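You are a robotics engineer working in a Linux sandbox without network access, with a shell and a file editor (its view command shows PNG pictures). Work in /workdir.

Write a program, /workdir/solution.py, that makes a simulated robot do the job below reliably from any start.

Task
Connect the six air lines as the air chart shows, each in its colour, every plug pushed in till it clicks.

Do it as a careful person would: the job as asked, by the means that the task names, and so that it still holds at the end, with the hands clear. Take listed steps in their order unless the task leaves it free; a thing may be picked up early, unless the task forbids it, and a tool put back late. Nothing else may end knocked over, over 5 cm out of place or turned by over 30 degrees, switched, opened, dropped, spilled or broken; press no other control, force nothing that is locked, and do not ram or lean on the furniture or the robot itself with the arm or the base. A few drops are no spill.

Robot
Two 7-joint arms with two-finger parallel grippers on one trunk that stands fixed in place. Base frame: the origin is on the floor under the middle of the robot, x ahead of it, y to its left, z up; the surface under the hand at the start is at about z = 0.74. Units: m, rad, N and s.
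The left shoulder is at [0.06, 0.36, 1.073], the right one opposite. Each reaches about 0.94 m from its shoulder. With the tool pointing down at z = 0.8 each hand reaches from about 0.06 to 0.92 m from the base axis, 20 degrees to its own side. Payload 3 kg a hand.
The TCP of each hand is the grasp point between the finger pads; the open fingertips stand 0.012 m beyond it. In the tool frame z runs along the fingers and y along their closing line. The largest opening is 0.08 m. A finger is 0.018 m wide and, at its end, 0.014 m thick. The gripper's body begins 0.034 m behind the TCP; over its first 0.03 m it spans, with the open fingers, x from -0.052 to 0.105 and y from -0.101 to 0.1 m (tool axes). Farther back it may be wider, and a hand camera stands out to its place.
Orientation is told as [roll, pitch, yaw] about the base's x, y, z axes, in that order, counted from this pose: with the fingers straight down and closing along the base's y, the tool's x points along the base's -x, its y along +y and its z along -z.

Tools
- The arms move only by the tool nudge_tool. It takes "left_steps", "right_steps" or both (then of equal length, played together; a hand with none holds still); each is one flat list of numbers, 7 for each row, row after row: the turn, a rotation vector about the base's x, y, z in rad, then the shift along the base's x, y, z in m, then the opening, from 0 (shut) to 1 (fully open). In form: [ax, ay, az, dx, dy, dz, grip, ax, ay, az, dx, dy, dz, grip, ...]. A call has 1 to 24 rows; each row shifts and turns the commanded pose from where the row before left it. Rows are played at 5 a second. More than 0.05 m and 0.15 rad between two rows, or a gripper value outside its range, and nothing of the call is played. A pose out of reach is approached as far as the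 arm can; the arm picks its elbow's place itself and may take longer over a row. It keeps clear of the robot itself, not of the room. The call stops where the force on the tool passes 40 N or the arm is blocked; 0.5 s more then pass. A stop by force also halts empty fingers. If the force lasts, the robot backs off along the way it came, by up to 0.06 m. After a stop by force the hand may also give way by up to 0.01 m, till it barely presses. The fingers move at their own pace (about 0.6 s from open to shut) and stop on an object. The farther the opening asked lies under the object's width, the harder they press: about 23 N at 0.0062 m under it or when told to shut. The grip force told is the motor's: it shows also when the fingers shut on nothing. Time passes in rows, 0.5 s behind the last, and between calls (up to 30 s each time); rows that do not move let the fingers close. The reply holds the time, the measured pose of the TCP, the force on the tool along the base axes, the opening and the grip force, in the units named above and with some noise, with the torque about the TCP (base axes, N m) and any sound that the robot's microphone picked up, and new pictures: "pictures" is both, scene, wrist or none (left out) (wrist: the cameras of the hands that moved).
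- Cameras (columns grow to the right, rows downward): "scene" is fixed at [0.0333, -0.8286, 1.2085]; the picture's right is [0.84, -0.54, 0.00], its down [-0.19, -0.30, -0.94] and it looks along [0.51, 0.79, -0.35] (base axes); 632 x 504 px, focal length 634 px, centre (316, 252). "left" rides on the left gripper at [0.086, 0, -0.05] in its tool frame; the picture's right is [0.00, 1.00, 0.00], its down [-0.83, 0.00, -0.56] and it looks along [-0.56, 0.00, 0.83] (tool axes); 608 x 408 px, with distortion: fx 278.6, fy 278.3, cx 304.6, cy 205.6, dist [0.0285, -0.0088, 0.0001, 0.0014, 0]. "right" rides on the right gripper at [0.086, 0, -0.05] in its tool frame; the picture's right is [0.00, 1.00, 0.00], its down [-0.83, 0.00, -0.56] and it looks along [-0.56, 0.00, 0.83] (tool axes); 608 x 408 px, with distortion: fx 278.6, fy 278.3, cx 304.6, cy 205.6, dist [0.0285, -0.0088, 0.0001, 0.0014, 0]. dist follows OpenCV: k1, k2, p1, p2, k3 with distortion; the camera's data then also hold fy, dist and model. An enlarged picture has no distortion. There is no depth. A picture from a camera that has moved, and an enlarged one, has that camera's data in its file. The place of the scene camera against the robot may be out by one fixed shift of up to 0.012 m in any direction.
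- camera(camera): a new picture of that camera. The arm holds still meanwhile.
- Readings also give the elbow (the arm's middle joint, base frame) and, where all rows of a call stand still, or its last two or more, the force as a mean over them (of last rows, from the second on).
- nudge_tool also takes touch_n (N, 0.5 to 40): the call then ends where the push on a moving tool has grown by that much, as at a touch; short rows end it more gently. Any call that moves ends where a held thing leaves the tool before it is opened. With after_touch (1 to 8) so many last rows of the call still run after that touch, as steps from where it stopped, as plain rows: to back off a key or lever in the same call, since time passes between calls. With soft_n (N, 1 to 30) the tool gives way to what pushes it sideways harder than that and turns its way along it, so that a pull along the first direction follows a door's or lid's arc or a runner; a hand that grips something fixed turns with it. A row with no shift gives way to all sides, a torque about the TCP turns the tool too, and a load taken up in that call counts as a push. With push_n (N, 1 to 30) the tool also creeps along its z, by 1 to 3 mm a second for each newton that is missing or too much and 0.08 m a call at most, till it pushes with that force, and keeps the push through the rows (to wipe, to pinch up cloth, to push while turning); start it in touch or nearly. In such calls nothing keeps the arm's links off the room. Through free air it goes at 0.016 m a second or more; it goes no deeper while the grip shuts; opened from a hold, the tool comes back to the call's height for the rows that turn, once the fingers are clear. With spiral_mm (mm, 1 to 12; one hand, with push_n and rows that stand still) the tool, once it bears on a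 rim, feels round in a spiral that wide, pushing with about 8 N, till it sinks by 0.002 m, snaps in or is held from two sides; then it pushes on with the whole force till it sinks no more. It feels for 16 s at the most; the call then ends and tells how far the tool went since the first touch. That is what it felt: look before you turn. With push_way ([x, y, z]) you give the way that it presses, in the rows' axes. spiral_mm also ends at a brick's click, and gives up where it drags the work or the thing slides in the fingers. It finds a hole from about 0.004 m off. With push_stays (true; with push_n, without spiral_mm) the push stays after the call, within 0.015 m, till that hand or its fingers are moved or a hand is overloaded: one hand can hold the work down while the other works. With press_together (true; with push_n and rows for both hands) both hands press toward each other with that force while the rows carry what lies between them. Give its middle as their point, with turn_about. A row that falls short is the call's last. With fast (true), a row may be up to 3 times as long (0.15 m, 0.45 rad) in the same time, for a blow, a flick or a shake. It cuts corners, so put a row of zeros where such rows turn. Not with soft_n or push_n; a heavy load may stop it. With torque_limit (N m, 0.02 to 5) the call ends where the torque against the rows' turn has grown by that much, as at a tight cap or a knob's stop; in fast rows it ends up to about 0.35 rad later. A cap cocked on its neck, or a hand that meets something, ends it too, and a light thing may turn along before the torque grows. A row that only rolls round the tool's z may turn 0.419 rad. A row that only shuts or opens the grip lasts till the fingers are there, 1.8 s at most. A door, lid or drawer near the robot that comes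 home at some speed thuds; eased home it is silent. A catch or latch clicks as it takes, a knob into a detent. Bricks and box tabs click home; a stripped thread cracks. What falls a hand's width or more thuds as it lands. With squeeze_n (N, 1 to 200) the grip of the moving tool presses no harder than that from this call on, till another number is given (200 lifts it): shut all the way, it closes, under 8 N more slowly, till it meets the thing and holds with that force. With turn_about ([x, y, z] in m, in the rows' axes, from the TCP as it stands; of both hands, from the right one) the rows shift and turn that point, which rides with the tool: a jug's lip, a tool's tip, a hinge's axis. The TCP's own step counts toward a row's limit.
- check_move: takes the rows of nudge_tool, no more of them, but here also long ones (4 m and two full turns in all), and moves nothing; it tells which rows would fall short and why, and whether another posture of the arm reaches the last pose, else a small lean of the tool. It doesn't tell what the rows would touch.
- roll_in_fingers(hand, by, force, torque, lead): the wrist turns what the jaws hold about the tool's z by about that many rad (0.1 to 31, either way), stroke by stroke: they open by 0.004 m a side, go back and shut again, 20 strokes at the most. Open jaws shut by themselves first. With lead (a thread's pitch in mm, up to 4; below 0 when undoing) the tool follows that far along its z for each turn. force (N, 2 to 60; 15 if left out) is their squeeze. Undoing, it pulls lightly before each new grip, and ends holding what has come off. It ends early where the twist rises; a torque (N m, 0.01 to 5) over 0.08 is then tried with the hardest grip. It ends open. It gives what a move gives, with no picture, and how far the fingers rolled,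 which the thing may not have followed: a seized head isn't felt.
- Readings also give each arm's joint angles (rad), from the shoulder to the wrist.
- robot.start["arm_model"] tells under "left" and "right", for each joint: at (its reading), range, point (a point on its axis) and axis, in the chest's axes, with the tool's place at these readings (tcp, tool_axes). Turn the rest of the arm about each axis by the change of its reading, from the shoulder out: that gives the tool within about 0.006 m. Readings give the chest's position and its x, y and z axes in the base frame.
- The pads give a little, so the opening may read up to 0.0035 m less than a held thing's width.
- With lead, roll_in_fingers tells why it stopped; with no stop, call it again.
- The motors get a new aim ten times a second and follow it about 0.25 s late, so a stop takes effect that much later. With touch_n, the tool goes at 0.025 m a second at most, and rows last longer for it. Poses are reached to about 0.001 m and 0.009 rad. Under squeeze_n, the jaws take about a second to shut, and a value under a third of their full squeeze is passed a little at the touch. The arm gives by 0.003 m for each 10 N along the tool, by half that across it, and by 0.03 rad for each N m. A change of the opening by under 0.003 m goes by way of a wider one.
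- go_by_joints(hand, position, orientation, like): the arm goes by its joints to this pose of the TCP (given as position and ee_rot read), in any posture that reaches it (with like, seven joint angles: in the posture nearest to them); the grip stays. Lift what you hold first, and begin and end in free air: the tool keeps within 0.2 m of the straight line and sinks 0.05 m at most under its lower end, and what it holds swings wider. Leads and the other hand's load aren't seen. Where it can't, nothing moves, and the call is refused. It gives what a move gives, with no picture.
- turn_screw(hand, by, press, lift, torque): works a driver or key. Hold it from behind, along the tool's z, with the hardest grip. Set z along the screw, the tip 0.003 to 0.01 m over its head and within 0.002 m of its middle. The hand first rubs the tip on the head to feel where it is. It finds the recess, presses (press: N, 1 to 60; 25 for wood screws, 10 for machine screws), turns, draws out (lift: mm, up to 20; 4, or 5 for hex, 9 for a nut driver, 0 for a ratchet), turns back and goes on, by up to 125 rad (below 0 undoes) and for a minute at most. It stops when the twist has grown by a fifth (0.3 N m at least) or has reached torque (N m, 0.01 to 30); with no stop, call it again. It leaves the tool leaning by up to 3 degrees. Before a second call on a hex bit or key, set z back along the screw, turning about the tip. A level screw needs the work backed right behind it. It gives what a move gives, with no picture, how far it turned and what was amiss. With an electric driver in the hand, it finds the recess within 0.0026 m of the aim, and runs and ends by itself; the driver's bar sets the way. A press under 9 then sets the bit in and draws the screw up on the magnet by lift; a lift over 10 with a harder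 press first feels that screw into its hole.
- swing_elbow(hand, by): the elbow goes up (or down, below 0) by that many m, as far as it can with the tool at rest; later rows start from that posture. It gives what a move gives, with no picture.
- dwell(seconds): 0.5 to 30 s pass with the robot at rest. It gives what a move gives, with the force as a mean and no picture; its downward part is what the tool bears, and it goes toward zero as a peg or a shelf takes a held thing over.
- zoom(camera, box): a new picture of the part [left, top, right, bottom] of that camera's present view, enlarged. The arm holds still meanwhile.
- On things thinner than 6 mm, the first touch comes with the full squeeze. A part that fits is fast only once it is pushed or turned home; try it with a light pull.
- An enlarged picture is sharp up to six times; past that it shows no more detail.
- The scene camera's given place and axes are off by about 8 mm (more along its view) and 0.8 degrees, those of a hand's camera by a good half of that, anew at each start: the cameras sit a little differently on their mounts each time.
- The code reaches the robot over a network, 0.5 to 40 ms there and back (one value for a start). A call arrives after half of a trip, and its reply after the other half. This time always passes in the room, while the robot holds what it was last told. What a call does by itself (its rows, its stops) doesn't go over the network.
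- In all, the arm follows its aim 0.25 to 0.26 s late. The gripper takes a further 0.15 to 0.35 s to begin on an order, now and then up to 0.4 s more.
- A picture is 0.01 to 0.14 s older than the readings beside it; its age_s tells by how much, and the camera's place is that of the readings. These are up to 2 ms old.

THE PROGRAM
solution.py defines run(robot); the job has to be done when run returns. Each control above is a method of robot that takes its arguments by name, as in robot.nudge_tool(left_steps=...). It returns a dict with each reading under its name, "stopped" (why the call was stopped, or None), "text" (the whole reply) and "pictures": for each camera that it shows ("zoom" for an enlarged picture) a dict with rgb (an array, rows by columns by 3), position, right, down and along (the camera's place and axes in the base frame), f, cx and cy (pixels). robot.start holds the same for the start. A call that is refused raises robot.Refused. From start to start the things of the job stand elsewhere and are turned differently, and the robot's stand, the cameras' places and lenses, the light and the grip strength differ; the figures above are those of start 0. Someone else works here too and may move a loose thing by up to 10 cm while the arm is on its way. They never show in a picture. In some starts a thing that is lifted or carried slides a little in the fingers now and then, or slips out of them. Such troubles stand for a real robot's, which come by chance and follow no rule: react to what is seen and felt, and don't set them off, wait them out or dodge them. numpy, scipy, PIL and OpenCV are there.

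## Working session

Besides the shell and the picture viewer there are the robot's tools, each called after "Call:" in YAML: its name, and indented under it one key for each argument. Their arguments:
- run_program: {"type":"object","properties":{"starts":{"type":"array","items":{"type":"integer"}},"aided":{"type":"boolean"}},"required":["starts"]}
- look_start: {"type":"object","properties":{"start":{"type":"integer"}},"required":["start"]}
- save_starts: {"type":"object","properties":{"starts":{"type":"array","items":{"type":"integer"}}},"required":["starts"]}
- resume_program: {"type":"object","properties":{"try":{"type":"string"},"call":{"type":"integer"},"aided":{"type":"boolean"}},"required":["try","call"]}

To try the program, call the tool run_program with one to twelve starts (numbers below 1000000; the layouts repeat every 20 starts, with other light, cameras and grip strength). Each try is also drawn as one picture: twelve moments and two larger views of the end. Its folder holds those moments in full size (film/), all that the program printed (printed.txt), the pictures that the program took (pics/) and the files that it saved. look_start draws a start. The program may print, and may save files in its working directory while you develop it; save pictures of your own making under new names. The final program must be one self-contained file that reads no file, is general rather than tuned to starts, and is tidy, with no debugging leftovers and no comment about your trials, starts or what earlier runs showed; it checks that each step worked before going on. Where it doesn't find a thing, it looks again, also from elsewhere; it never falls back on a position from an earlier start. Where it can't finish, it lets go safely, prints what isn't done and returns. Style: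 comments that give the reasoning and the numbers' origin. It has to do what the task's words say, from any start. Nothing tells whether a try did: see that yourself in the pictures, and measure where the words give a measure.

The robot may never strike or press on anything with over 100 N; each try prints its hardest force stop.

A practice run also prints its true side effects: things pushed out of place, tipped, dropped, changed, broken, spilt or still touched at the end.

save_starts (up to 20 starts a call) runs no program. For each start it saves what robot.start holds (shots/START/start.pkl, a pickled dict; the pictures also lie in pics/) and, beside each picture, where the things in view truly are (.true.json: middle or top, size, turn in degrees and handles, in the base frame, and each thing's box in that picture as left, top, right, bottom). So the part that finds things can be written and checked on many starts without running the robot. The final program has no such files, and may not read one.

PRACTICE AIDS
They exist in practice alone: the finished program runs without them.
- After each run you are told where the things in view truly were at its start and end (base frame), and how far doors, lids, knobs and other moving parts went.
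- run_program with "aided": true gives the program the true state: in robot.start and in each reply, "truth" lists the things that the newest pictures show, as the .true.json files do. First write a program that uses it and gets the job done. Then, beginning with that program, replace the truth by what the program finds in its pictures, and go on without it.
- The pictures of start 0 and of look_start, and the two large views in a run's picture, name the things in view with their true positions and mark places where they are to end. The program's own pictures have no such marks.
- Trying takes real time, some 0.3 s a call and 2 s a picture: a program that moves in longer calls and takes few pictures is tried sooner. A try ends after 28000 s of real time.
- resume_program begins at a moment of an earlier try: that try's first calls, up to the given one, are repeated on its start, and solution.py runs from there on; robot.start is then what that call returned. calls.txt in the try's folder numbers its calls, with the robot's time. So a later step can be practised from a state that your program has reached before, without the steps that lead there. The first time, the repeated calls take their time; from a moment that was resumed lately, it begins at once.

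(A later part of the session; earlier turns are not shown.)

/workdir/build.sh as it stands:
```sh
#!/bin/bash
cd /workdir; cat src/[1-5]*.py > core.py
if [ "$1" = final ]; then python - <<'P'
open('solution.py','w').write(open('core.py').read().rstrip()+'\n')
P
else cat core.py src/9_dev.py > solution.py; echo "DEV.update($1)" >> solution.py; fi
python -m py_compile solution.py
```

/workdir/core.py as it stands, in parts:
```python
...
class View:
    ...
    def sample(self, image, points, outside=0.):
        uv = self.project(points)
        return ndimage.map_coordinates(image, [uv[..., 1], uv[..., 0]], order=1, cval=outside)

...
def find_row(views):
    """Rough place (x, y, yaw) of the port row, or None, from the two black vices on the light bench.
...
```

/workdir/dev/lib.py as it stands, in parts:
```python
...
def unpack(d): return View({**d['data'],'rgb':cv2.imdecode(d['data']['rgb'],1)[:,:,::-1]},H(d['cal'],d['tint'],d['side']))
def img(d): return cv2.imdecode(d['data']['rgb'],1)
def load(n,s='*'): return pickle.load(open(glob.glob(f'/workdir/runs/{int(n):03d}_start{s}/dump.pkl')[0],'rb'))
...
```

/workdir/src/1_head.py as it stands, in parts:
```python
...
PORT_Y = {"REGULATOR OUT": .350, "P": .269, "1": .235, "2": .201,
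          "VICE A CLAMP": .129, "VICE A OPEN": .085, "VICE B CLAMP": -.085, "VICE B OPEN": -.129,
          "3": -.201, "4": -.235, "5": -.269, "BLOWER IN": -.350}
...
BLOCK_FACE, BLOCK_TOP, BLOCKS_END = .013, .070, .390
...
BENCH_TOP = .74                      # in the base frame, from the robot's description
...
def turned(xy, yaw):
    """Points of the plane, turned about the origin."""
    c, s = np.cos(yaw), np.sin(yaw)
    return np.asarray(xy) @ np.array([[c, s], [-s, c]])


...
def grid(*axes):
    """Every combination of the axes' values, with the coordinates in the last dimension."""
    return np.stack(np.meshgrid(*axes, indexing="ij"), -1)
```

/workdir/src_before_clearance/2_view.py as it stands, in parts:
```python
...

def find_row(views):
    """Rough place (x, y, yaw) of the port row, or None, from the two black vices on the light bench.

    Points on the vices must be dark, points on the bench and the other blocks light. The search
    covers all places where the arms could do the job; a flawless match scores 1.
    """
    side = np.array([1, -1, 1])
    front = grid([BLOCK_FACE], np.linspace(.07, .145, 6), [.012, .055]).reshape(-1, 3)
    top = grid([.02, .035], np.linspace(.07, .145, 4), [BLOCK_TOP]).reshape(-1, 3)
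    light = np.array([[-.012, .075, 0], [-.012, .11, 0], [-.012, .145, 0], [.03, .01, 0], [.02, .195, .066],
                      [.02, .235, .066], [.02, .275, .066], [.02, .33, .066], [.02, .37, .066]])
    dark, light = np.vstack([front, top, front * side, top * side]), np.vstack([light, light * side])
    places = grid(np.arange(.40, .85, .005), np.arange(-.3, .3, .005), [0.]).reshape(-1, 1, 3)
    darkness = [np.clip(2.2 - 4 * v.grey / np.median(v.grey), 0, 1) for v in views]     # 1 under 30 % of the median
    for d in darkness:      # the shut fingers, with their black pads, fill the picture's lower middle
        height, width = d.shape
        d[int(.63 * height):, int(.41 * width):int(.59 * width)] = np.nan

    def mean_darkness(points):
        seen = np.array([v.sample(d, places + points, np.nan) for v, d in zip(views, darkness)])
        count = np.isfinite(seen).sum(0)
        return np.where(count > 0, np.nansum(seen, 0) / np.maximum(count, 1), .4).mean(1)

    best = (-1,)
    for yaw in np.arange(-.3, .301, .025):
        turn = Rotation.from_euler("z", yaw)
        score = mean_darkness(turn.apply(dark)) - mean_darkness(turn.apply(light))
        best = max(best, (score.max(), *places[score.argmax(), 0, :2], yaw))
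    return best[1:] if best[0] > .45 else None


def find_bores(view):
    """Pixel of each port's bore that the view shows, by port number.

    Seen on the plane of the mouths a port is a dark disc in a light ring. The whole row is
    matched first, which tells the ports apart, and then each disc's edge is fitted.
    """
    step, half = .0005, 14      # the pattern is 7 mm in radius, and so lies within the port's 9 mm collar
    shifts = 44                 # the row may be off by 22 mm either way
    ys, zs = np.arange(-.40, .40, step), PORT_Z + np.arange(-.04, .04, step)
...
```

```bash
cd /workdir && cat > dev/t_row.py <<'P'
from lib import *
import sys
D=load(sys.argv[1],sys.argv[2])
rows=[e for e in D if e[0]=='row']
ims=[]
for e in rows:
    vs=[unpack(d) for d in e[1]]
    for v in vs: v.hand.calibration=np.r_[0,0,BENCH_TOP,np.zeros(7)]
    print(find_row(vs), [np.median(v.grey) for v in vs])
    ims.append(np.hstack([img(d) for d in e[1]]))
cv2.imwrite('/workdir/v/w.png',np.vstack(ims))
P
cd dev && python t_row.py 32 226
```

```text
(np.float64(0.5400000000000001), np.float64(-0.009999999999999731), np.float64(-0.09999999999999981)) [np.float32(177.33333), np.float32(155.66667)]
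(np.float64(0.5200000000000001), np.float64(-0.09999999999999981), np.float64(2.7755575615628914e-16)) [np.float32(182.66667), np.float32(153.66667)]
```

View /workdir/v/w.png

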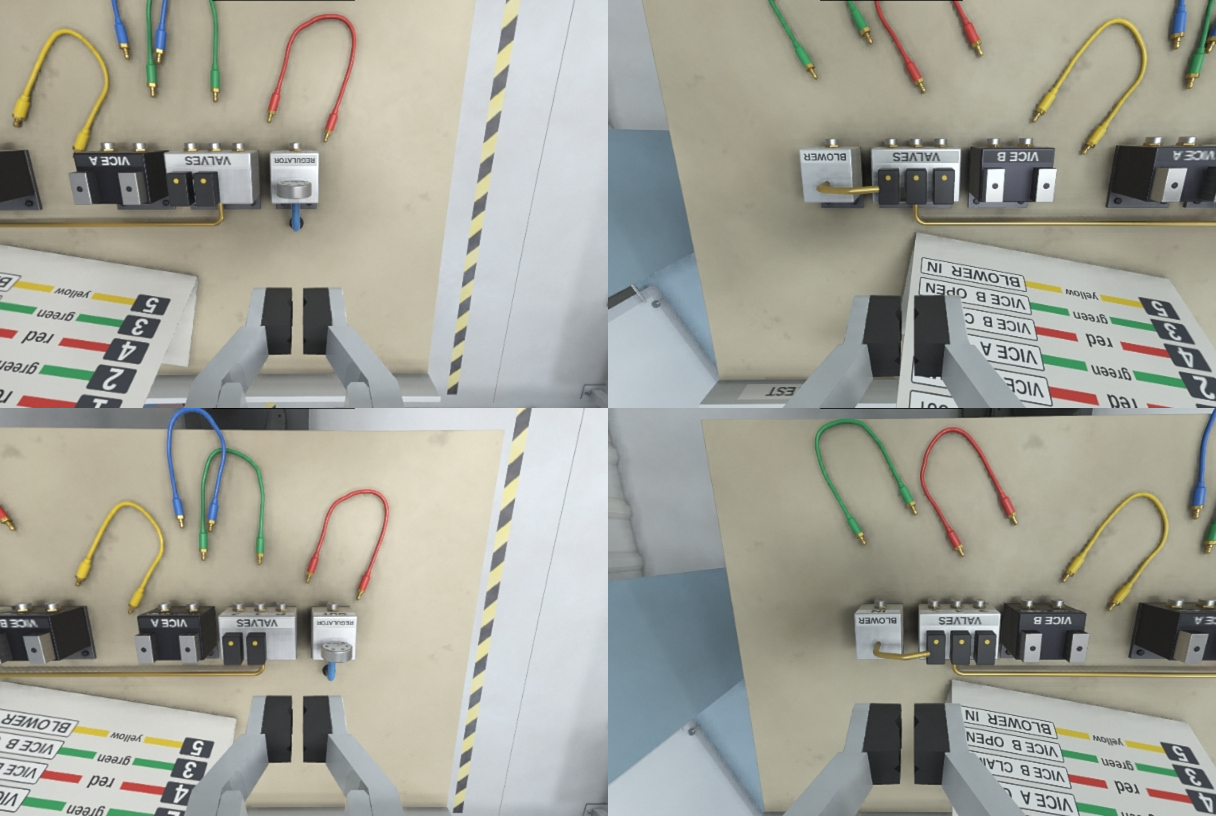

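```bash
cd /workdir && cat > dev/t_row2.py <<'P'
from lib import *
import sys,os
from multiprocessing import Pool
def gather(path):
    D=pickle.load(open(path,'rb'))
    rows=[e for e in D if e[0]=='row']; sc=[e for e in D if e[0]=='scene']
    if not rows or not sc: return None
    return path.split('/')[-2], rows[0][1], sc[0][1][0]['cal']
if __name__=='__main__':
    paths=sorted(glob.glob('/workdir/runs/02[5-9]_*/dump.pkl')+glob.glob('/workdir/runs/03*/dump.pkl'))
    out=[g for g in Pool(4).map(gather,paths) if g]
    pickle.dump(out,open('/workdir/dev/rows.pkl','wb')); print(len(out))
P
cd dev && python t_row2.py; nproc; ls -la rows.pkl
cat > t_row3.py <<'P'
from lib import *
from multiprocessing import Pool
import inspect, core
def scores(views, mod):
    side = np.array([1, -1, 1])
    front = grid([BLOCK_FACE], np.linspace(.07, .145, 6), [.012, .055]).reshape(-1, 3)
    top = grid([.02, .035], np.linspace(.07, .145, 4), [BLOCK_TOP]).reshape(-1, 3)
    light = np.array([[-.012, .075, 0], [-.012, .11, 0], [-.012, .145, 0], [.03, .01, 0], [.02, .195, .066],
                      [.02, .235, .066], [.02, .275, .066], [.02, .33, .066], [.02, .37, .066]])
    dark, light = np.vstack([front, top, front * side, top * side]), np.vstack([light, light * side])
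    places = grid(np.arange(.40, .85, .005), np.arange(-.3, .3, .005), [0.]).reshape(-1, 1, 3)
    darkness = [np.clip(mod[0] - mod[1] * v.grey / np.median(v.grey), 0, 1) for v in views]
    for d in darkness:
        height, width = d.shape
        d[int(.63 * height):, int(.41 * width):int(.59 * width)] = np.nan
    def mean_darkness(points):
        seen = np.array([v.sample(d, places + points, np.nan) for v, d in zip(views, darkness)])
        count = np.isfinite(seen).sum(0)
        return np.where(count > 0, np.nansum(seen, 0) / np.maximum(count, 1), .4).mean(1)
    S=[]
    for yaw in np.arange(-.3, .301, .05):
        turn = Rotation.from_euler("z", yaw)
        S.append(mean_darkness(turn.apply(dark)) - mean_darkness(turn.apply(light)))
    return np.max(S,0), places[:,0,:2]
def one(g):
    name,ds,cal=g
    vs=[unpack(d) for d in ds]
    for v in vs: v.hand.calibration=np.r_[0,0,BENCH_TOP,np.zeros(7)]
    r=[]
    for mod in MODS:
        S,P=scores(vs,mod); near=(np.abs(P-cal[:2])<[.035,.02]).all(1)
        r+=[S[near].max(),S[~near].max()]
    return name,cal[0],r
MODS=[(2.2,4),(2.4,3.2)]
if __name__=='__main__':
    G=pickle.load(open('rows.pkl','rb'))
    R=Pool(4).map(one,G)
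    R.sort(key=lambda r:r[2][0]-r[2][1])
    for r in R[:14]: print(r[0],round(r[1],2),np.round(r[2],2))
    print(np.round(np.median([r[2] for r in R],0),2))
P
time python t_row3.py
```

```text
72
2
-rw-r--r-- 1 agent agent 13119799 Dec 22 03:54 rows.pkl
028_start86 0.5 [0.42 0.47 0.58 0.53]
028_start80 0.55 [0.45 0.48 0.76 0.61]
030_start126 0.5 [0.41 0.43 0.62 0.52]
026_start66 0.5 [0.44 0.46 0.7  0.54]
030_start106 0.5 [0.43 0.45 0.64 0.5 ]
025_start66 0.5 [0.44 0.45 0.67 0.53]
032_start226 0.5 [0.46 0.46 0.71 0.56]
029_start99 0.7 [0.55 0.54 0.69 0.67]
025_start79 0.7 [0.59 0.58 0.74 0.69]
030_start147 0.65 [0.62 0.6  0.71 0.62]
028_start88 0.65 [0.58 0.56 0.74 0.66]
026_start79 0.7 [0.6  0.57 0.74 0.69]
028_start85 0.55 [0.51 0.48 0.78 0.68]
031_start102 0.65 [0.62 0.58 0.79 0.65]
[0.63 0.54 0.79 0.63]
real	4m46.274s
user	7m14.664s
sys	2m3.665s
```

```bash
cd /workdir/dev && cat > t_row4.py <<'P'
from lib import *
G=pickle.load(open('rows.pkl','rb'))
out=[]
for z in (.07,0.):
  for xs in ((.45,.57),(.62,.75)):
    P=grid(np.arange(-.05,.13,.001),np.arange(.42,-.42,-.001),[z])[:,:,0]
    acc=[]
    for name,ds,cal in G[::2]:
        if not xs[0]<cal[0]<xs[1]: continue
        for d in ds:
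            v=unpack(d); v.hand.calibration=np.r_[cal[:4],np.zeros(6)]
            acc.append(v.sample(v.grey,P,np.nan)/np.median(v.grey))
    out.append(np.nanmean(acc,0))
im=np.nan_to_num(np.vstack(out))*180
cv2.imwrite('/workdir/v/w.png',cv2.resize(np.clip(im,0,255).astype(np.uint8),None,fx=1.4,fy=1.4))
P
python t_row4.py 2>/dev/null
```

```text
(no output)
```

View /workdir/v/w.png

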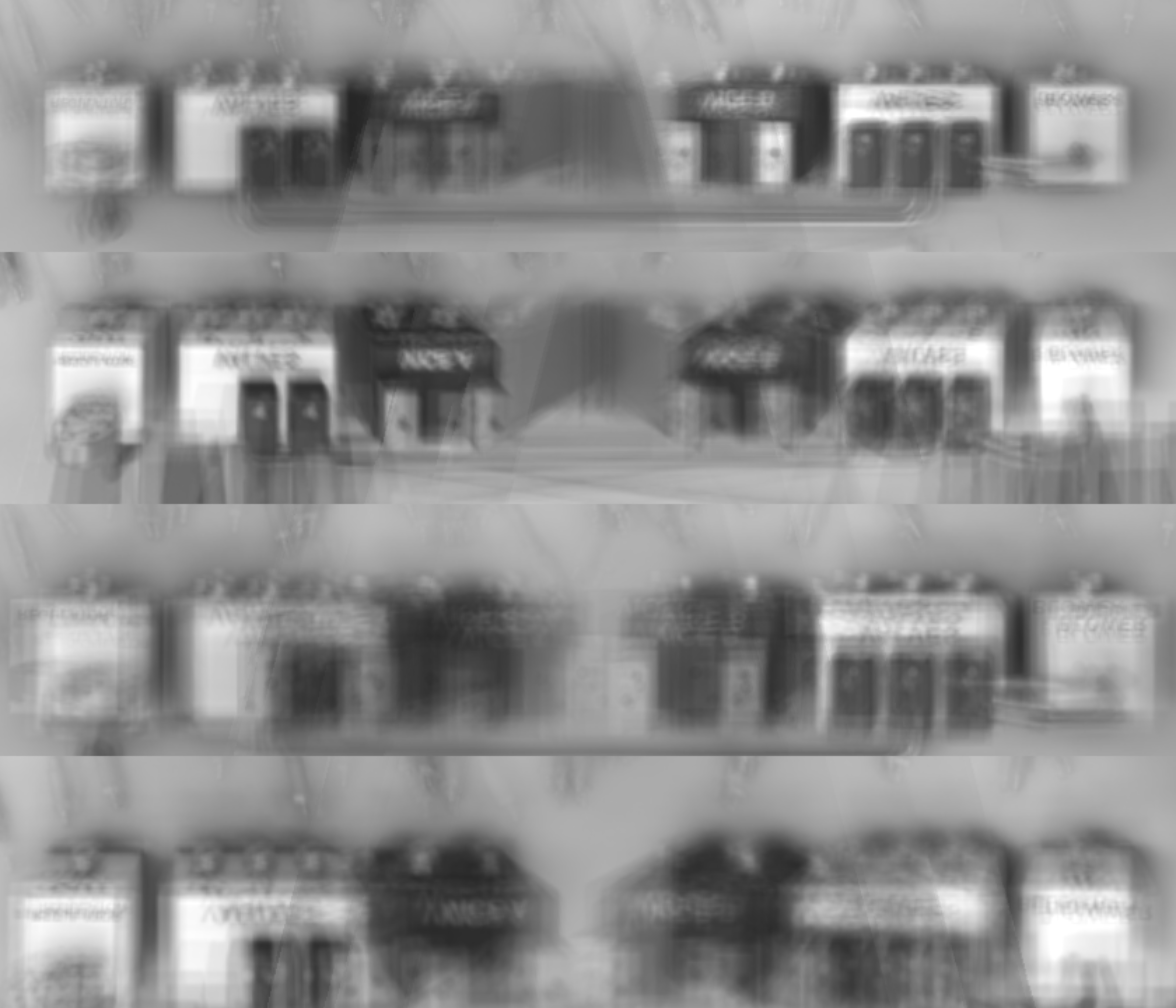

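```bash
cd /workdir/dev && cat > t_row5.py <<'P'
from lib import *
import warnings; warnings.simplefilter('ignore')
G=pickle.load(open('rows.pkl','rb'))
C=.005; X0,Y0=.2,-.85
ZS=(0.,.012,.055,.07)
M=[]
for name,ds,cal in G:
    vs=[unpack(d) for d in ds]
    maps={}
    for v in vs: v.hand.calibration=np.r_[0,0,BENCH_TOP,np.zeros(7)]
    rel=[]
    for v in vs:
        d=v.grey/np.median(v.grey); h,w=d.shape
        d[int(.63*h):,int(.41*w):int(.59*w)]=np.nan; rel.append(d)
    for z in ZS:
        P=grid(X0+np.arange(180)*C,Y0+np.arange(340)*C,[z])[:,:,0]
        maps[z]=np.array([v.sample(d,P,np.nan) for v,d in zip(vs,rel)],np.float32)
    M.append((name,cal,maps))
pickle.dump(M,open('/tmp/rowmaps.pkl','wb'))
P
python t_row5.py; cat > t_row6.py <<'P'
from lib import *
import warnings; warnings.simplefilter('ignore')
M=pickle.load(open('/tmp/rowmaps.pkl','rb'))
C=.005; X0,Y0=.2,-.85
side=np.array([1,-1,1]); both=lambda *p:(lambda q:np.vstack([q,q*side]))(np.vstack([np.reshape(a,(-1,3)) for a in p]))
def ev(label,groups,lo,hi,fill):
    R=[]
    for name,cal,maps in M:
        m={z:np.nan_to_num(np.nanmean(np.clip((a-lo)/(hi-lo),0,1),0),nan=fill) for z,a in maps.items()}
        S=[];yaws=np.arange(-.3,.301,.025)
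        for yaw in yaws:
            s=0
            for w,pts in groups:
                q=turned(pts[:,:2],yaw)
                for (x,y),z in zip(q,pts[:,2]):
                    i=int(round((.40+x-X0)/C)); j=int(round((-.3+y-Y0)/C))
                    s=s+w/len(pts)*m[z][i:i+90,j:j+120]
            S.append(s)
        S=np.array(S); P=grid(yaws,np.arange(90)*C+.4,np.arange(120)*C-.3)
        err=np.abs(P-[0,cal[0],cal[1]]); near=(err<[.08,.035,.025]).all(-1); far=(err>[.15,.05,.04]).any(-1)
        b=np.unravel_index(S.argmax(),S.shape)
        R.append((S[near].max(),S[far].max(),*(P[b]-[0,cal[0],cal[1]]),cal[0]))
    R=np.array(R); mg=R[:,0]-R[:,1]
    print(label,'true',np.percentile(R[:,0],[0,50]).round(2),'false',np.percentile(R[:,1],[50,100]).round(2),'margin',np.percentile(mg,[0,10,50]).round(2),'worst x',R[mg.argmin(),5].round(2),'err',R[:,2:5].min(0).round(3),R[:,2:5].max(0).round(3))
front=grid([.013],np.linspace(.07,.145,6),[.012,.055]); top=grid([.02,.035],np.linspace(.07,.145,4),[.07])
bench=np.array([[-.012,.075,0],[-.012,.11,0],[-.012,.145,0],[.03,.01,0]])
alu0=grid([.02],[.195,.235,.275,.33,.37],[.07])
alu=grid([.018,.033],[.195,.22,.25,.28,.325,.35,.375],[.07])
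top2=grid([.018,.036],np.linspace(.075,.15,6),[.07])
sol=np.reshape(grid([.05,.065],[.2,.235,-.2,-.235,-.27],[.07]),(-1,3))
bench2=grid([-.015],[.075,.11,.145],[0.]); bench3=grid([-.03],np.linspace(.05,.37,7),[0.])
if __name__=='__main__':
    ev('old',[(-1,both(front,top)),(1,both(bench,alu0))],.3,.55,.6)
    ev('old soft',[(-1,both(front,top)),(1,both(bench,alu0))],.44,.75,.6)
    ev('old lin',[(-1,both(front,top)),(1,both(bench,alu0))],.35,1.2,.6)
    ev('tops',[(-1,both(top2)),(1,both(alu))],.35,1.2,.6)
    ev('tops+sol',[(-1,np.vstack([both(top2),sol])),(1,both(alu))],.35,1.2,.6)
    ev('tops+sol+bench',[(-1,np.vstack([both(top2),sol])),(1,both(alu,bench2))],.35,1.2,.6)
    ev('all',[(-1,np.vstack([both(top2,front),sol])),(1,both(alu,bench2))],.35,1.2,.6)
    ev('all 1.0',[(-1,np.vstack([both(top2,front),sol])),(1,both(alu,bench2))],.4,1.0,.6)
P
time python t_row6.py
```

```text
old true [0.35 0.63] false [0.5  0.62] margin [-0.11  0.02  0.13] worst x 0.5 err [-0.175 -0.012 -0.016] [0.1   0.038 0.099]
old soft true [0.61 0.81] false [0.57 0.65] margin [0.06 0.17 0.23] worst x 0.5 err [-0.075 -0.012 -0.01 ] [0.075 0.012 0.015]
old lin true [0.52 0.64] false [0.46 0.52] margin [0.1  0.13 0.18] worst x 0.5 err [-0.05  -0.009 -0.011] [0.05  0.013 0.015]
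tops true [0.56 0.71] false [0.54 0.65] margin [0.02 0.08 0.16] worst x 0.5 err [-0.025 -0.009 -0.011] [0.025 0.007 0.016]
tops+sol true [0.49 0.71] false [0.47 0.6 ] margin [0.03 0.09 0.22] worst x 0.65 err [-0.025 -0.012 -0.011] [0.025 0.007 0.016]
tops+sol+bench true [0.49 0.68] false [0.46 0.57] margin [0.01 0.08 0.2 ] worst x 0.65 err [-0.025 -0.012 -0.011] [0.025 0.007 0.016]
all true [0.52 0.66] false [0.44 0.58] margin [0.13 0.16 0.2 ] worst x 0.65 err [-0.025 -0.012 -0.011] [0.025 0.004 0.016]
all 1.0 true [0.58 0.73] false [0.49 0.62] margin [0.12 0.16 0.21] worst x 0.65 err [-0.025 -0.012 -0.011] [0.025 0.004 0.016]
real	1m3.335s
user	0m54.728s
sys	0m1.354s
```

```bash
cd /workdir && python - <<'P'
s=open('src/2_view.py').read()
a=s.index('def find_row(views):'); b=s.index('def find_bores(view):')
new='''def find_row(views):
    """Rough place (x, y, yaw) of the port row, or None, from its pattern of black and light parts.

    The front strip of each block's top shows from anywhere; the vices' fronts and the bench before
    them add the depth. The search covers all places where the arms could do the job. A flawless
    match scores 1, the bare bench 0.
    """
    def on_both_sides(*parts):
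        points = np.vstack([grid(*part).reshape(-1, 3) for part in parts])
        return np.vstack([points, points * [1, -1, 1]])

    vices = on_both_sides(([BLOCK_FACE], np.linspace(.07, .145, 6), [.012, .055]),
                          ([.018, .036], np.linspace(.075, .15, 6), [BLOCK_TOP]))
    solenoids = grid([.05, .065], [PORT_Y[port] for port in "12345"], [BLOCK_TOP]).reshape(-1, 3)
    black = np.vstack([vices, solenoids])
    light = on_both_sides(([.018, .033], [.195, .22, .25, .28, .325, .35, .375], [BLOCK_TOP]),      # aluminium
                          ([-.015], [.075, .11, .145], [0.]))                                       # bench
    places = grid(np.arange(.40, .85, .005), np.arange(-.3, .3, .005), [0.]).reshape(-1, 1, 3)
    # The picture's median is the bench top; black parts have under 40 % of that.
    lightness = [np.clip((v.grey / np.median(v.grey) - .4) / .6, 0, 1) for v in views]
    for image in lightness:     # the shut fingers, with their black pads, fill the picture's lower middle
        height, width = image.shape
        image[int(.63 * height):, int(.41 * width):int(.59 * width)] = np.nan

    def mean_lightness(points):
        """At each place. A point that no view shows counts as middling."""
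        seen = np.array([v.sample(image, places + points, np.nan) for v, image in zip(views, lightness)])
        count = np.isfinite(seen).sum(0)
        return np.where(count > 0, np.nansum(seen, 0) / np.maximum(count, 1), .6).mean(1)

    best = (-1,)
    for yaw in np.arange(-.3, .301, .025):
        turn = Rotation.from_euler("z", yaw)
        score = mean_lightness(turn.apply(light)) - mean_lightness(turn.apply(black))
        best = max(best, (score.max(), *places[score.argmax(), 0, :2], yaw))
    return best[1:] if best[0] > .45 else None


'''
open('src/2_view.py','w').write(s[:a]+new+s[b:])
P
./build.sh "" && cd dev && cat > t_row7.py <<'P'
from lib import *
from multiprocessing import Pool
def one(g):
    name,ds,cal=g
    vs=[unpack(d) for d in ds]
    for v in vs: v.hand.calibration=np.r_[0,0,BENCH_TOP,np.zeros(7)]
    t=time.process_time(); r=find_row(vs)
    return (*(np.array(r)-cal[[0,1,3]] if r else [9,9,9]),time.process_time()-t)
if __name__=='__main__':
    R=np.array(Pool(2).map(one,pickle.load(open('rows.pkl','rb'))))
    print(len(R),R.min(0),R.max(0))
P
OMP_NUM_THREADS=1 OPENBLAS_NUM_THREADS=1 timeout 560 python t_row7.py
```

```text
72 [-0.0089 -0.0109 -0.0494  9.0989] [ 0.0036  0.0158  0.0259 13.4676]
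```

```bash
cd /workdir && ./build.sh final; wc -l solution.py; tail -20 solution.py; grep -n -i -E "open\(|pickle|DEV|truth|start [0-9]|trial|run [0-9]" solution.py; awk 'length>120' solution.py | wc -l; python -m pyflakes solution.py 2>&1 | head; md5sum solution.py
```

```text
1213 solution.py
        raise Stuck("the arms cannot move as they should")


def run(robot):
    """Connect all lines; what cannot be finished is let go of and reported."""
    job = Job(robot)
    try:
        job.survey()
        job.connect_all()
    except (Stuck, Mishap) as trouble:
        print(f"Stopped: {trouble}.")
        for hand in job.hands:
            with suppress(Mishap):
                job.let_go(hand, patient=False)
                hand.unwind()
    for row in CHART:
        if not job.done(row):
            print(f"Not done: the {row[1]} line from {row[0]} to {row[2]}.")
    if all(map(job.done, CHART)):
        print("All six lines are connected.")
0
python3.13: No module named pyflakes
52d7c61f82d4a67d4fcac8e44f978fe7  solution.py
```

Call:
run_program:
  starts: [232,233,234,235,236,237,238,239,240,241,246,259]

```text
start 232: the program ran to its end; ended at 696 s after 276 calls; force stops 0; side effects: none; picture: runs/033_start232/film.png
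truly, at the start (base frame, m): blue air line middle [0.348, 0.092, 0.743]; blue air plug middle [0.447, 0.095, 0.747], turned -115.0 degrees; blue air plug middle [0.41, 0.013, 0.747], turned -115.0 degrees; red air line middle [0.471, 0.341, 0.744]; red air plug middle [0.546, 0.408, 0.747], turned -75.0 degrees; red air plug middle [0.569, 0.321, 0.747], turned -75.0 degrees; green air line middle [0.444, 0.178, 0.744]; green air plug middle [0.518, 0.245, 0.747], turned -75.0 degrees; green air plug middle [0.542, 0.159, 0.747], turned -75.0 degrees; red air line middle [0.368, -0.258, 0.744]; red air plug middle [0.47, -0.272, 0.747], turned -123.0 degrees; red air plug middle [0.414, -0.345, 0.748], turned -124.0 degrees; green air line middle [0.47, -0.386, 0.744]; green air plug middle [0.569, -0.367, 0.747], turned -106.0 degrees; green air plug middle [0.542, -0.453, 0.747], turned -105.0 degrees; yellow air line middle [0.399, -0.139, 0.744]
truly, at the end (base frame, m): blue air line middle [0.503, 0.21, 0.768]; blue air plug middle [0.592, 0.25, 0.776], turned -90.0 degrees; blue air plug middle [0.592, 0.169, 0.775], turned -89.0 degrees; red air line middle [0.504, 0.082, 0.768]; red air plug middle [0.592, 0.135, 0.776], turned -90.0 degrees; red air plug middle [0.592, 0.029, 0.776], turned -90.0 degrees; green air line middle [0.504, 0.043, 0.77]; green air plug middle [0.592, 0.101, 0.776], turned -90.0 degrees; green air plug middle [0.592, -0.015, 0.776], turned -90.0 degrees; red air line middle [0.508, -0.26, 0.767]; red air plug middle [0.592, -0.185, 0.776], turned -89.0 degrees; red air plug middle [0.592, -0.335, 0.776], turned -91.0 degrees; green air line middle [0.502, -0.265, 0.771]; green air plug middle [0.592, -0.229, 0.776], turned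 -90.0 degrees; green air plug middle [0.592, -0.301, 0.776], turned -90.0 degrees; yellow air line middle [0.503, -0.409, 0.769]
All six lines are connected.

start 233: the program ran to its end; ended at 735 s after 290 calls; force stops 0; side effects: none; picture: runs/033_start233/film.png
truly, at the start (base frame, m): blue air line middle [0.517, -0.003, 0.744]; blue air plug middle [0.597, 0.056, 0.747], turned -80.0 degrees; blue air plug middle [0.612, -0.033, 0.747], turned -80.0 degrees; red air line middle [0.52, 0.233, 0.744]; red air plug middle [0.6, 0.29, 0.747], turned -82.0 degrees; red air plug middle [0.617, 0.202, 0.747], turned -82.0 degrees; green air line middle [0.438, 0.119, 0.744]; green air plug middle [0.526, 0.153, 0.747], turned -97.0 degrees; green air plug middle [0.529, 0.085, 0.747], turned -85.0 degrees; red air line middle [0.469, -0.375, 0.744]; red air plug middle [0.556, -0.327, 0.747], turned -88.0 degrees; red air plug middle [0.56, -0.417, 0.747], turned -87.0 degrees; green air line middle [0.45, -0.516, 0.744]; green air plug middle [0.536, -0.464, 0.747], turned -86.0 degrees; green air plug middle [0.542, -0.554, 0.747], turned -86.0 degrees; yellow air line middle [0.434, -0.251, 0.744]
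truly, at the end (base frame, m): blue air line middle [0.553, 0.16, 0.769]; blue air plug middle [0.642, 0.2, 0.776], turned -90.0 degrees; blue air plug middle [0.642, 0.119, 0.776], turned -90.0 degrees; red air line middle [0.554, 0.032, 0.766]; red air plug middle [0.642, 0.085, 0.776], turned -90.0 degrees; red air plug middle [0.642, -0.021, 0.776], turned -90.0 degrees; green air line middle [0.554, -0.007, 0.77]; green air plug middle [0.642, 0.051, 0.776], turned -90.0 degrees; green air plug middle [0.642, -0.065, 0.776], turned -90.0 degrees; red air line middle [0.558, -0.31, 0.767]; red air plug middle [0.642, -0.235, 0.776], turned -89.0 degrees; red air plug middle [0.642, -0.385, 0.776], turned -91.0 degrees; green air line middle [0.552, -0.314, 0.771]; green air plug middle [0.642, -0.279, 0.776], turned -90.0 degrees; green air plug middle [0.642, -0.351, 0.776], turned -90.0 degrees; yellow air line middle [0.553, -0.459, 0.769]
All six lines are connected.

start 234: the program ran to its end; ended at 703 s after 276 calls; force stops 0; side effects: none; picture: runs/033_start234/film.png
truly, at the start (base frame, m): blue air line middle [0.485, -0.025, 0.744]; blue air plug middle [0.544, 0.055, 0.747], turned -63.0 degrees; blue air plug middle [0.585, -0.025, 0.747], turned -63.0 degrees; red air line middle [0.534, 0.419, 0.744]; red air plug middle [0.627, 0.456, 0.747], turned -95.0 degrees; red air plug middle [0.62, 0.366, 0.747], turned -94.0 degrees; green air line middle [0.446, 0.217, 0.744]; green air plug middle [0.52, 0.284, 0.747], turned -75.0 degrees; green air plug middle [0.543, 0.197, 0.747], turned -75.0 degrees; red air line middle [0.345, -0.291, 0.743]; red air plug middle [0.416, -0.222, 0.747], turned -73.0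 degrees; red air plug middle [0.443, -0.307, 0.747], turned -72.0 degrees; green air line middle [0.351, -0.414, 0.743]; green air plug middle [0.441, -0.37, 0.747], turned -91.0 degrees; green air plug middle [0.44, -0.46, 0.747], turned -91.0 degrees; yellow air line middle [0.458, -0.13, 0.744]
truly, at the end (base frame, m): blue air line middle [0.503, 0.261, 0.769]; blue air plug middle [0.592, 0.3, 0.776], turned -90.0 degrees; blue air plug middle [0.592, 0.219, 0.776], turned -90.0 degrees; red air line middle [0.504, 0.133, 0.766]; red air plug middle [0.592, 0.185, 0.776], turned -91.0 degrees; red air plug middle [0.592, 0.079, 0.776], turned -90.0 degrees; green air line middle [0.504, 0.093, 0.769]; green air plug middle [0.592, 0.151, 0.776], turned -90.0 degrees; green air plug middle [0.592, 0.035, 0.776], turned -90.0 degrees; red air line middle [0.508, -0.21, 0.767]; red air plug middle [0.592, -0.135, 0.776], turned -90.0 degrees; red air plug middle [0.592, -0.285, 0.776], turned -91.0 degrees; green air line middle [0.502, -0.215, 0.771]; green air plug middle [0.592, -0.179, 0.776], turned -90.0 degrees; green air plug middle [0.592, -0.251, 0.776], turned -90.0 degrees; yellow air line middle [0.503, -0.359, 0.769]
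All six lines are connected.

start 235: the program ran to its end; ended at 696 s after 276 calls; force stops 0; side effects: none; picture: runs/033_start235/film.png
truly, at the start (base frame, m): blue air line middle [0.432, 0.035, 0.744]; blue air plug middle [0.521, 0.082, 0.747], turned -89.0 degrees; blue air plug middle [0.521, -0.009, 0.747], turned -89.0 degrees; red air line middle [0.446, 0.355, 0.744]; red air plug middle [0.507, 0.434, 0.747], turned -64.0 degrees; red air plug middle [0.546, 0.353, 0.747], turned -64.0 degrees; green air line middle [0.4, 0.217, 0.744]; green air plug middle [0.5, 0.222, 0.747], turned -115.0 degrees; green air plug middle [0.463, 0.14, 0.747], turned -114.0 degrees; red air line middle [0.421, -0.27, 0.744]; red air plug middle [0.503, -0.212, 0.747], turned -81.0 degrees; red air plug middle [0.517, -0.301, 0.747], turned -81.0 degrees; green air line middle [0.399, -0.407, 0.744]; green air plug middle [0.498, -0.392, 0.747], turned -108.0 degrees; green air plug middle [0.47, -0.478, 0.747], turned -108.0 degrees; yellow air line middle [0.392, -0.075, 0.745]
truly, at the end (base frame, m): blue air line middle [0.503, 0.26, 0.768]; blue air plug middle [0.592, 0.3, 0.776], turned -90.0 degrees; blue air plug middle [0.592, 0.219, 0.776], turned -89.0 degrees; red air line middle [0.504, 0.133, 0.765]; red air plug middle [0.592, 0.185, 0.776], turned -90.0 degrees; red air plug middle [0.592, 0.079, 0.776], turned -90.0 degrees; green air line middle [0.504, 0.093, 0.769]; green air plug middle [0.592, 0.151, 0.776], turned -90.0 degrees; green air plug middle [0.592, 0.035, 0.776], turned -90.0 degrees; red air line middle [0.508, -0.21, 0.767]; red air plug middle [0.592, -0.135, 0.776], turned -89.0 degrees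; red air plug middle [0.592, -0.285, 0.776], turned -90.0 degrees; green air line middle [0.502, -0.215, 0.77]; green air plug middle [0.592, -0.179, 0.776], turned -90.0 degrees; green air plug middle [0.592, -0.251, 0.776], turned -90.0 degrees; yellow air line middle [0.503, -0.359, 0.768]
All six lines are connected.

start 236: the program ran to its end; ended at 995 s after 345 calls; force stops 0; side effects: none; picture: runs/033_start236/film.png
truly, at the start (base frame, m): blue air line middle [0.251, 0.19, 0.744]; blue air plug middle [0.349, 0.206, 0.748], turned -108.0 degrees; blue air plug middle [0.322, 0.119, 0.747], turned -109.0 degrees; red air line middle [0.321, 0.312, 0.744]; red air plug middle [0.389, 0.385, 0.747], turned -70.0 degrees; red air plug middle [0.42, 0.3, 0.747], turned -70.0 degrees; green air line middle [0.368, 0.2, 0.744]; green air plug middle [0.467, 0.217, 0.747], turned -107.0 degrees; green air plug middle [0.44, 0.131, 0.747], turned -107.0 degrees; red air line middle [0.284, -0.157, 0.744]; red air plug middle [0.363, -0.095, 0.747], turned -78.0 degrees; red air plug middle [0.381, -0.183, 0.747], turned -78.0 degrees; green air line middle [0.357, -0.339, 0.744]; green air plug middle [0.457, -0.333, 0.747], turned -114.0 degrees; green air plug middle [0.42, -0.416, 0.747], turned -114.0 degrees; yellow air line middle [0.352, -0.053, 0.748]
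truly, at the end (base frame, m): blue air line middle [0.403, 0.309, 0.77]; blue air plug middle [0.492, 0.35, 0.776], turned -90.0 degrees; blue air plug middle [0.492, 0.269, 0.776], turned -90.0 degrees; red air line middle [0.404, 0.182, 0.768]; red air plug middle [0.492, 0.235, 0.776], turned -90.0 degrees; red air plug middle [0.492, 0.129, 0.776], turned -90.0 degrees; green air line middle [0.404, 0.143, 0.771]; green air plug middle [0.492, 0.201, 0.776], turned -90.0 degrees; green air plug middle [0.492, 0.085, 0.776], turned -90.0 degrees; red air line middle [0.408, -0.161, 0.767]; red air plug middle [0.492, -0.085, 0.776], turned -89.0 degrees; red air plug middle [0.492, -0.235, 0.776], turned -90.0 degrees; green air line middle [0.402, -0.165, 0.771]; green air plug middle [0.492, -0.129, 0.776], turned -90.0 degrees; green air plug middle [0.492, -0.201, 0.776], turned -90.0 degrees; yellow air line middle [0.403, -0.315, 0.774]
All six lines are connected.

start 237: the program ran to its end; ended at 769 s after 309 calls; force stops 0; side effects: none; picture: runs/033_start237/film.png
truly, at the start (base frame, m): blue air line middle [0.348, 0.114, 0.743]; blue air plug middle [0.447, 0.125, 0.747], turned -110.0 degrees; blue air plug middle [0.416, 0.041, 0.747], turned -110.0 degrees; red air line middle [0.467, 0.321, 0.744]; red air plug middle [0.533, 0.396, 0.747], turned -68.0 degrees; red air plug middle [0.567, 0.312, 0.747], turned -68.0 degrees; green air line middle [0.376, 0.261, 0.745]; green air plug middle [0.443, 0.336, 0.747], turned -69.0 degrees; green air plug middle [0.475, 0.253, 0.747], turned -68.0 degrees; red air line middle [0.359, -0.191, 0.744]; red air plug middle [0.459, -0.182, 0.747], turned -112.0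 degrees; red air plug middle [0.426, -0.266, 0.747], turned -111.0 degrees; green air line middle [0.45, -0.331, 0.744]; green air plug middle [0.544, -0.296, 0.747], turned -96.0 degrees; green air plug middle [0.534, -0.385, 0.747], turned -96.0 degrees; yellow air line middle [0.326, -0.083, 0.74]
truly, at the end (base frame, m): blue air line middle [0.503, 0.31, 0.768]; blue air plug middle [0.592, 0.35, 0.776], turned -90.0 degrees; blue air plug middle [0.592, 0.269, 0.776], turned -90.0 degrees; red air line middle [0.504, 0.183, 0.768]; red air plug middle [0.592, 0.235, 0.776], turned -90.0 degrees; red air plug middle [0.592, 0.129, 0.776], turned -90.0 degrees; green air line middle [0.504, 0.142, 0.77]; green air plug middle [0.592, 0.201, 0.776], turned -90.0 degrees; green air plug middle [0.592, 0.085, 0.776], turned -90.0 degrees; red air line middle [0.508, -0.16, 0.767]; red air plug middle [0.592, -0.085, 0.776], turned -89.0 degrees; red air plug middle [0.592, -0.235, 0.776], turned -90.0 degrees; green air line middle [0.502, -0.165, 0.771]; green air plug middle [0.592, -0.129, 0.776], turned -90.0 degrees; green air plug middle [0.592, -0.201, 0.776], turned -90.0 degrees; yellow air line middle [0.503, -0.309, 0.77]
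All six lines are connected.

start 238: the program ran to its end; ended at 733 s after 291 calls; force stops 0; side effects: none; picture: runs/033_start238/film.png
truly, at the start (base frame, m): blue air line middle [0.3, 0.0, 0.743]; blue air plug middle [0.396, 0.01, 0.747], turned -111.0 degrees; blue air plug middle [0.374, -0.062, 0.747], turned -103.0 degrees; red air line middle [0.414, 0.352, 0.744]; red air plug middle [0.513, 0.341, 0.747], turned -123.0 degrees; red air plug middle [0.464, 0.266, 0.747], turned -123.0 degrees; green air line middle [0.373, 0.102, 0.744]; green air plug middle [0.448, 0.164, 0.747], turned -80.0 degrees; green air plug middle [0.473, 0.077, 0.747], turned -79.0 degrees; red air line middle [0.377, -0.21, 0.744]; red air plug middle [0.471, -0.179, 0.747], turned -98.0 degrees; red air plug middle [0.459, -0.268, 0.747], turned -98.0 degrees; green air line middle [0.359, -0.351, 0.744]; green air plug middle [0.45, -0.31, 0.747], turned -93.0 degrees; green air plug middle [0.446, -0.4, 0.747], turned -93.0 degrees; yellow air line middle [0.407, -0.061, 0.749]
truly, at the end (base frame, m): blue air line middle [0.453, 0.209, 0.77]; blue air plug middle [0.542, 0.25, 0.776], turned -90.0 degrees; blue air plug middle [0.542, 0.169, 0.776], turned -89.0 degrees; red air line middle [0.454, 0.082, 0.768]; red air plug middle [0.542, 0.135, 0.776], turned -90.0 degrees; red air plug middle [0.542, 0.029, 0.776], turned -90.0 degrees; green air line middle [0.454, 0.043, 0.77]; green air plug middle [0.542, 0.101, 0.776], turned -90.0 degrees; green air plug middle [0.542, -0.015, 0.776], turned -90.0 degrees; red air line middle [0.458, -0.26, 0.768]; red air plug middle [0.542, -0.185, 0.776], turned -89.0 degrees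; red air plug middle [0.542, -0.335, 0.776], turned -91.0 degrees; green air line middle [0.452, -0.265, 0.771]; green air plug middle [0.542, -0.229, 0.776], turned -90.0 degrees; green air plug middle [0.542, -0.301, 0.776], turned -90.0 degrees; yellow air line middle [0.452, -0.41, 0.775]
All six lines are connected.

start 239: the program ran to its end; ended at 682 s after 273 calls; force stops 0; side effects: none; picture: runs/033_start239/film.png
truly, at the start (base frame, m): blue air line middle [0.504, 0.185, 0.744]; blue air plug middle [0.608, 0.199, 0.747], turned -108.0 degrees; blue air plug middle [0.565, 0.104, 0.747], turned -115.0 degrees; red air line middle [0.664, 0.492, 0.744]; red air plug middle [0.758, 0.527, 0.747], turned -96.0 degrees; red air plug middle [0.749, 0.438, 0.747], turned -96.0 degrees; green air line middle [0.521, 0.201, 0.753]; green air plug middle [0.571, 0.282, 0.747], turned -57.0 degrees; green air plug middle [0.608, 0.234, 0.748], turned -42.0 degrees; red air line middle [0.542, -0.137, 0.744]; red air plug middle [0.622, -0.077, 0.747], turned -80.0 degrees; red air plug middle [0.638, -0.166, 0.747], turned -80.0 degrees; green air line middle [0.461, -0.342, 0.744]; green air plug middle [0.554, -0.304, 0.747], turned -95.0 degrees; green air plug middle [0.547, -0.393, 0.747], turned -95.0 degrees; yellow air line middle [0.495, 0.066, 0.744]
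truly, at the end (base frame, m): blue air line middle [0.603, 0.309, 0.769]; blue air plug middle [0.692, 0.35, 0.776], turned -90.0 degrees; blue air plug middle [0.692, 0.269, 0.776], turned -89.0 degrees; red air line middle [0.604, 0.182, 0.767]; red air plug middle [0.692, 0.235, 0.776], turned -90.0 degrees; red air plug middle [0.692, 0.129, 0.775], turned -89.0 degrees; green air line middle [0.604, 0.143, 0.77]; green air plug middle [0.692, 0.201, 0.776], turned -90.0 degrees; green air plug middle [0.692, 0.085, 0.776], turned -89.0 degrees; red air line middle [0.608, -0.16, 0.767]; red air plug middle [0.692, -0.086, 0.776], turned -89.0 degrees; red air plug middle [0.692, -0.235, 0.776], turned -91.0 degrees; green air line middle [0.602, -0.165, 0.771]; green air plug middle [0.692, -0.129, 0.776], turned -90.0 degrees; green air plug middle [0.692, -0.201, 0.776], turned -90.0 degrees; yellow air line middle [0.603, -0.309, 0.769]
All six lines are connected.

start 240: the program ran to its end; ended at 742 s after 292 calls; force stops 0; side effects: none; picture: runs/033_start240/film.png
truly, at the start (base frame, m): blue air line middle [0.315, 0.012, 0.744]; blue air plug middle [0.413, 0.034, 0.747], turned -104.0 degrees; blue air plug middle [0.391, -0.054, 0.747], turned -104.0 degrees; red air line middle [0.518, 0.391, 0.744]; red air plug middle [0.617, 0.407, 0.747], turned -108.0 degrees; red air plug middle [0.59, 0.321, 0.747], turned -107.0 degrees; green air line middle [0.415, 0.139, 0.744]; green air plug middle [0.499, 0.194, 0.747], turned -84.0 degrees; green air plug middle [0.508, 0.104, 0.747], turned -84.0 degrees; red air line middle [0.342, -0.308, 0.746]; red air plug middle [0.434, -0.272, 0.747], turned -94.0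 degrees; red air plug middle [0.427, -0.353, 0.747], turned -90.0 degrees; green air line middle [0.408, -0.326, 0.744]; green air plug middle [0.509, -0.327, 0.747], turned -118.0 degrees; green air plug middle [0.466, -0.407, 0.747], turned -117.0 degrees; yellow air line middle [0.345, -0.184, 0.744]
truly, at the end (base frame, m): blue air line middle [0.453, 0.21, 0.77]; blue air plug middle [0.542, 0.25, 0.776], turned -90.0 degrees; blue air plug middle [0.542, 0.169, 0.776], turned -90.0 degrees; red air line middle [0.454, 0.082, 0.765]; red air plug middle [0.542, 0.135, 0.776], turned -90.0 degrees; red air plug middle [0.542, 0.029, 0.776], turned -90.0 degrees; green air line middle [0.454, 0.043, 0.769]; green air plug middle [0.542, 0.101, 0.776], turned -90.0 degrees; green air plug middle [0.542, -0.015, 0.776], turned -90.0 degrees; red air line middle [0.458, -0.26, 0.767]; red air plug middle [0.542, -0.185, 0.776], turned -89.0 degrees; red air plug middle [0.542, -0.335, 0.776], turned -90.0 degrees; green air line middle [0.452, -0.265, 0.771]; green air plug middle [0.542, -0.229, 0.776], turned -90.0 degrees; green air plug middle [0.542, -0.301, 0.776], turned -90.0 degrees; yellow air line middle [0.452, -0.409, 0.77]
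All six lines are connected.

start 241: the program ran to its end; ended at 800 s after 310 calls; force stops 0; side effects: none; picture: runs/033_start241/film.png
truly, at the start (base frame, m): blue air line middle [0.42, 0.014, 0.748]; blue air plug middle [0.473, 0.094, 0.747], turned -59.0 degrees; blue air plug middle [0.508, 0.043, 0.747], turned -45.0 degrees; red air line middle [0.437, 0.398, 0.744]; red air plug middle [0.503, 0.474, 0.747], turned -68.0 degrees; red air plug middle [0.537, 0.39, 0.747], turned -68.0 degrees; green air line middle [0.458, 0.166, 0.744]; green air plug middle [0.507, 0.251, 0.747], turned -55.0 degrees; green air plug middle [0.56, 0.177, 0.747], turned -55.0 degrees; red air line middle [0.434, -0.097, 0.748]; red air plug middle [0.531, -0.069, 0.747], turned -101.0 degrees; red air plug middle [0.511, -0.158, 0.747], turned -101.0 degrees; green air line middle [0.352, -0.258, 0.743]; green air plug middle [0.441, -0.211, 0.747], turned -89.0 degrees; green air plug middle [0.442, -0.301, 0.747], turned -89.0 degrees; yellow air line middle [0.362, -0.051, 0.745]
truly, at the end (base frame, m): blue air line middle [0.503, 0.31, 0.77]; blue air plug middle [0.592, 0.35, 0.776], turned -90.0 degrees; blue air plug middle [0.592, 0.269, 0.776], turned -91.0 degrees; red air line middle [0.504, 0.184, 0.766]; red air plug middle [0.592, 0.235, 0.776], turned -91.0 degrees; red air plug middle [0.592, 0.129, 0.776], turned -90.0 degrees; green air line middle [0.504, 0.146, 0.77]; green air plug middle [0.592, 0.201, 0.776], turned -90.0 degrees; green air plug middle [0.592, 0.085, 0.776], turned -90.0 degrees; red air line middle [0.508, -0.161, 0.77]; red air plug middle [0.592, -0.085, 0.776], turned -89.0 degrees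; red air plug middle [0.592, -0.235, 0.776], turned -90.0 degrees; green air line middle [0.502, -0.165, 0.774]; green air plug middle [0.592, -0.129, 0.776], turned -90.0 degrees; green air plug middle [0.592, -0.201, 0.776], turned -90.0 degrees; yellow air line middle [0.503, -0.309, 0.769]
All six lines are connected.

start 246: the program ran to its end; ended at 843 s after 323 calls; force stops 0; side effects: none; picture: runs/033_start246/film.png
truly, at the start (base frame, m): blue air line middle [0.279, 0.044, 0.746]; blue air plug middle [0.371, 0.062, 0.747], turned -105.0 degrees; blue air plug middle [0.365, 0.011, 0.747], turned -84.0 degrees; red air line middle [0.381, 0.289, 0.744]; red air plug middle [0.48, 0.302, 0.747], turned -109.0 degrees; red air plug middle [0.451, 0.217, 0.747], turned -109.0 degrees; green air line middle [0.329, 0.095, 0.744]; green air plug middle [0.421, 0.134, 0.747], turned -94.0 degrees; green air plug middle [0.415, 0.044, 0.747], turned -94.0 degrees; red air line middle [0.319, -0.342, 0.744]; red air plug middle [0.373, -0.257, 0.747], turned -59.0 degrees; red air plug middle [0.419, -0.335, 0.747], turned -59.0 degrees; green air line middle [0.301, -0.49, 0.744]; green air plug middle [0.357, -0.407, 0.747], turned -61.0 degrees; green air plug middle [0.401, -0.486, 0.747], turned -61.0 degrees; yellow air line middle [0.406, -0.069, 0.744]
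truly, at the end (base frame, m): blue air line middle [0.403, 0.21, 0.768]; blue air plug middle [0.492, 0.25, 0.776], turned -90.0 degrees; blue air plug middle [0.492, 0.169, 0.776], turned -90.0 degrees; red air line middle [0.404, 0.082, 0.768]; red air plug middle [0.492, 0.135, 0.776], turned -90.0 degrees; red air plug middle [0.492, 0.029, 0.776], turned -90.0 degrees; green air line middle [0.404, 0.043, 0.77]; green air plug middle [0.492, 0.101, 0.776], turned -90.0 degrees; green air plug middle [0.492, -0.015, 0.776], turned -90.0 degrees; red air line middle [0.408, -0.26, 0.767]; red air plug middle [0.492, -0.185, 0.776], turned -89.0 degrees; red air plug middle [0.492, -0.335, 0.776], turned -91.0 degrees; green air line middle [0.402, -0.265, 0.771]; green air plug middle [0.492, -0.229, 0.776], turned -90.0 degrees; green air plug middle [0.492, -0.301, 0.776], turned -90.0 degrees; yellow air line middle [0.403, -0.409, 0.769]
All six lines are connected.

start 259: the program ran to its end; ended at 650 s after 260 calls; force stops 0; side effects: none; picture: runs/033_start259/film.png
truly, at the start (base frame, m): blue air line middle [0.504, 0.185, 0.744]; blue air plug middle [0.607, 0.199, 0.747], turned -108.0 degrees; blue air plug middle [0.565, 0.104, 0.747], turned -115.0 degrees; red air line middle [0.664, 0.492, 0.744]; red air plug middle [0.758, 0.528, 0.747], turned -96.0 degrees; red air plug middle [0.749, 0.438, 0.747], turned -96.0 degrees; green air line middle [0.521, 0.201, 0.753]; green air plug middle [0.571, 0.283, 0.747], turned -57.0 degrees; green air plug middle [0.608, 0.234, 0.748], turned -42.0 degrees; red air line middle [0.542, -0.137, 0.744]; red air plug middle [0.622, -0.077, 0.747], turned -80.0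 degrees; red air plug middle [0.638, -0.166, 0.747], turned -80.0 degrees; green air line middle [0.461, -0.342, 0.744]; green air plug middle [0.554, -0.304, 0.747], turned -95.0 degrees; green air plug middle [0.547, -0.393, 0.747], turned -95.0 degrees; yellow air line middle [0.495, 0.066, 0.744]
truly, at the end (base frame, m): blue air line middle [0.603, 0.31, 0.77]; blue air plug middle [0.692, 0.35, 0.776], turned -90.0 degrees; blue air plug middle [0.692, 0.269, 0.776], turned -90.0 degrees; red air line middle [0.604, 0.182, 0.767]; red air plug middle [0.692, 0.235, 0.776], turned -90.0 degrees; red air plug middle [0.692, 0.129, 0.776], turned -90.0 degrees; green air line middle [0.604, 0.143, 0.769]; green air plug middle [0.692, 0.201, 0.776], turned -90.0 degrees; green air plug middle [0.692, 0.085, 0.776], turned -90.0 degrees; red air line middle [0.608, -0.16, 0.767]; red air plug middle [0.692, -0.085, 0.776], turned -90.0 degrees; red air plug middle [0.692, -0.235, 0.776], turned -90.0 degrees; green air line middle [0.602, -0.165, 0.771]; green air plug middle [0.692, -0.129, 0.776], turned -90.0 degrees; green air plug middle [0.692, -0.201, 0.776], turned -90.0 degrees; yellow air line middle [0.603, -0.309, 0.77]
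All six lines are connected.
```

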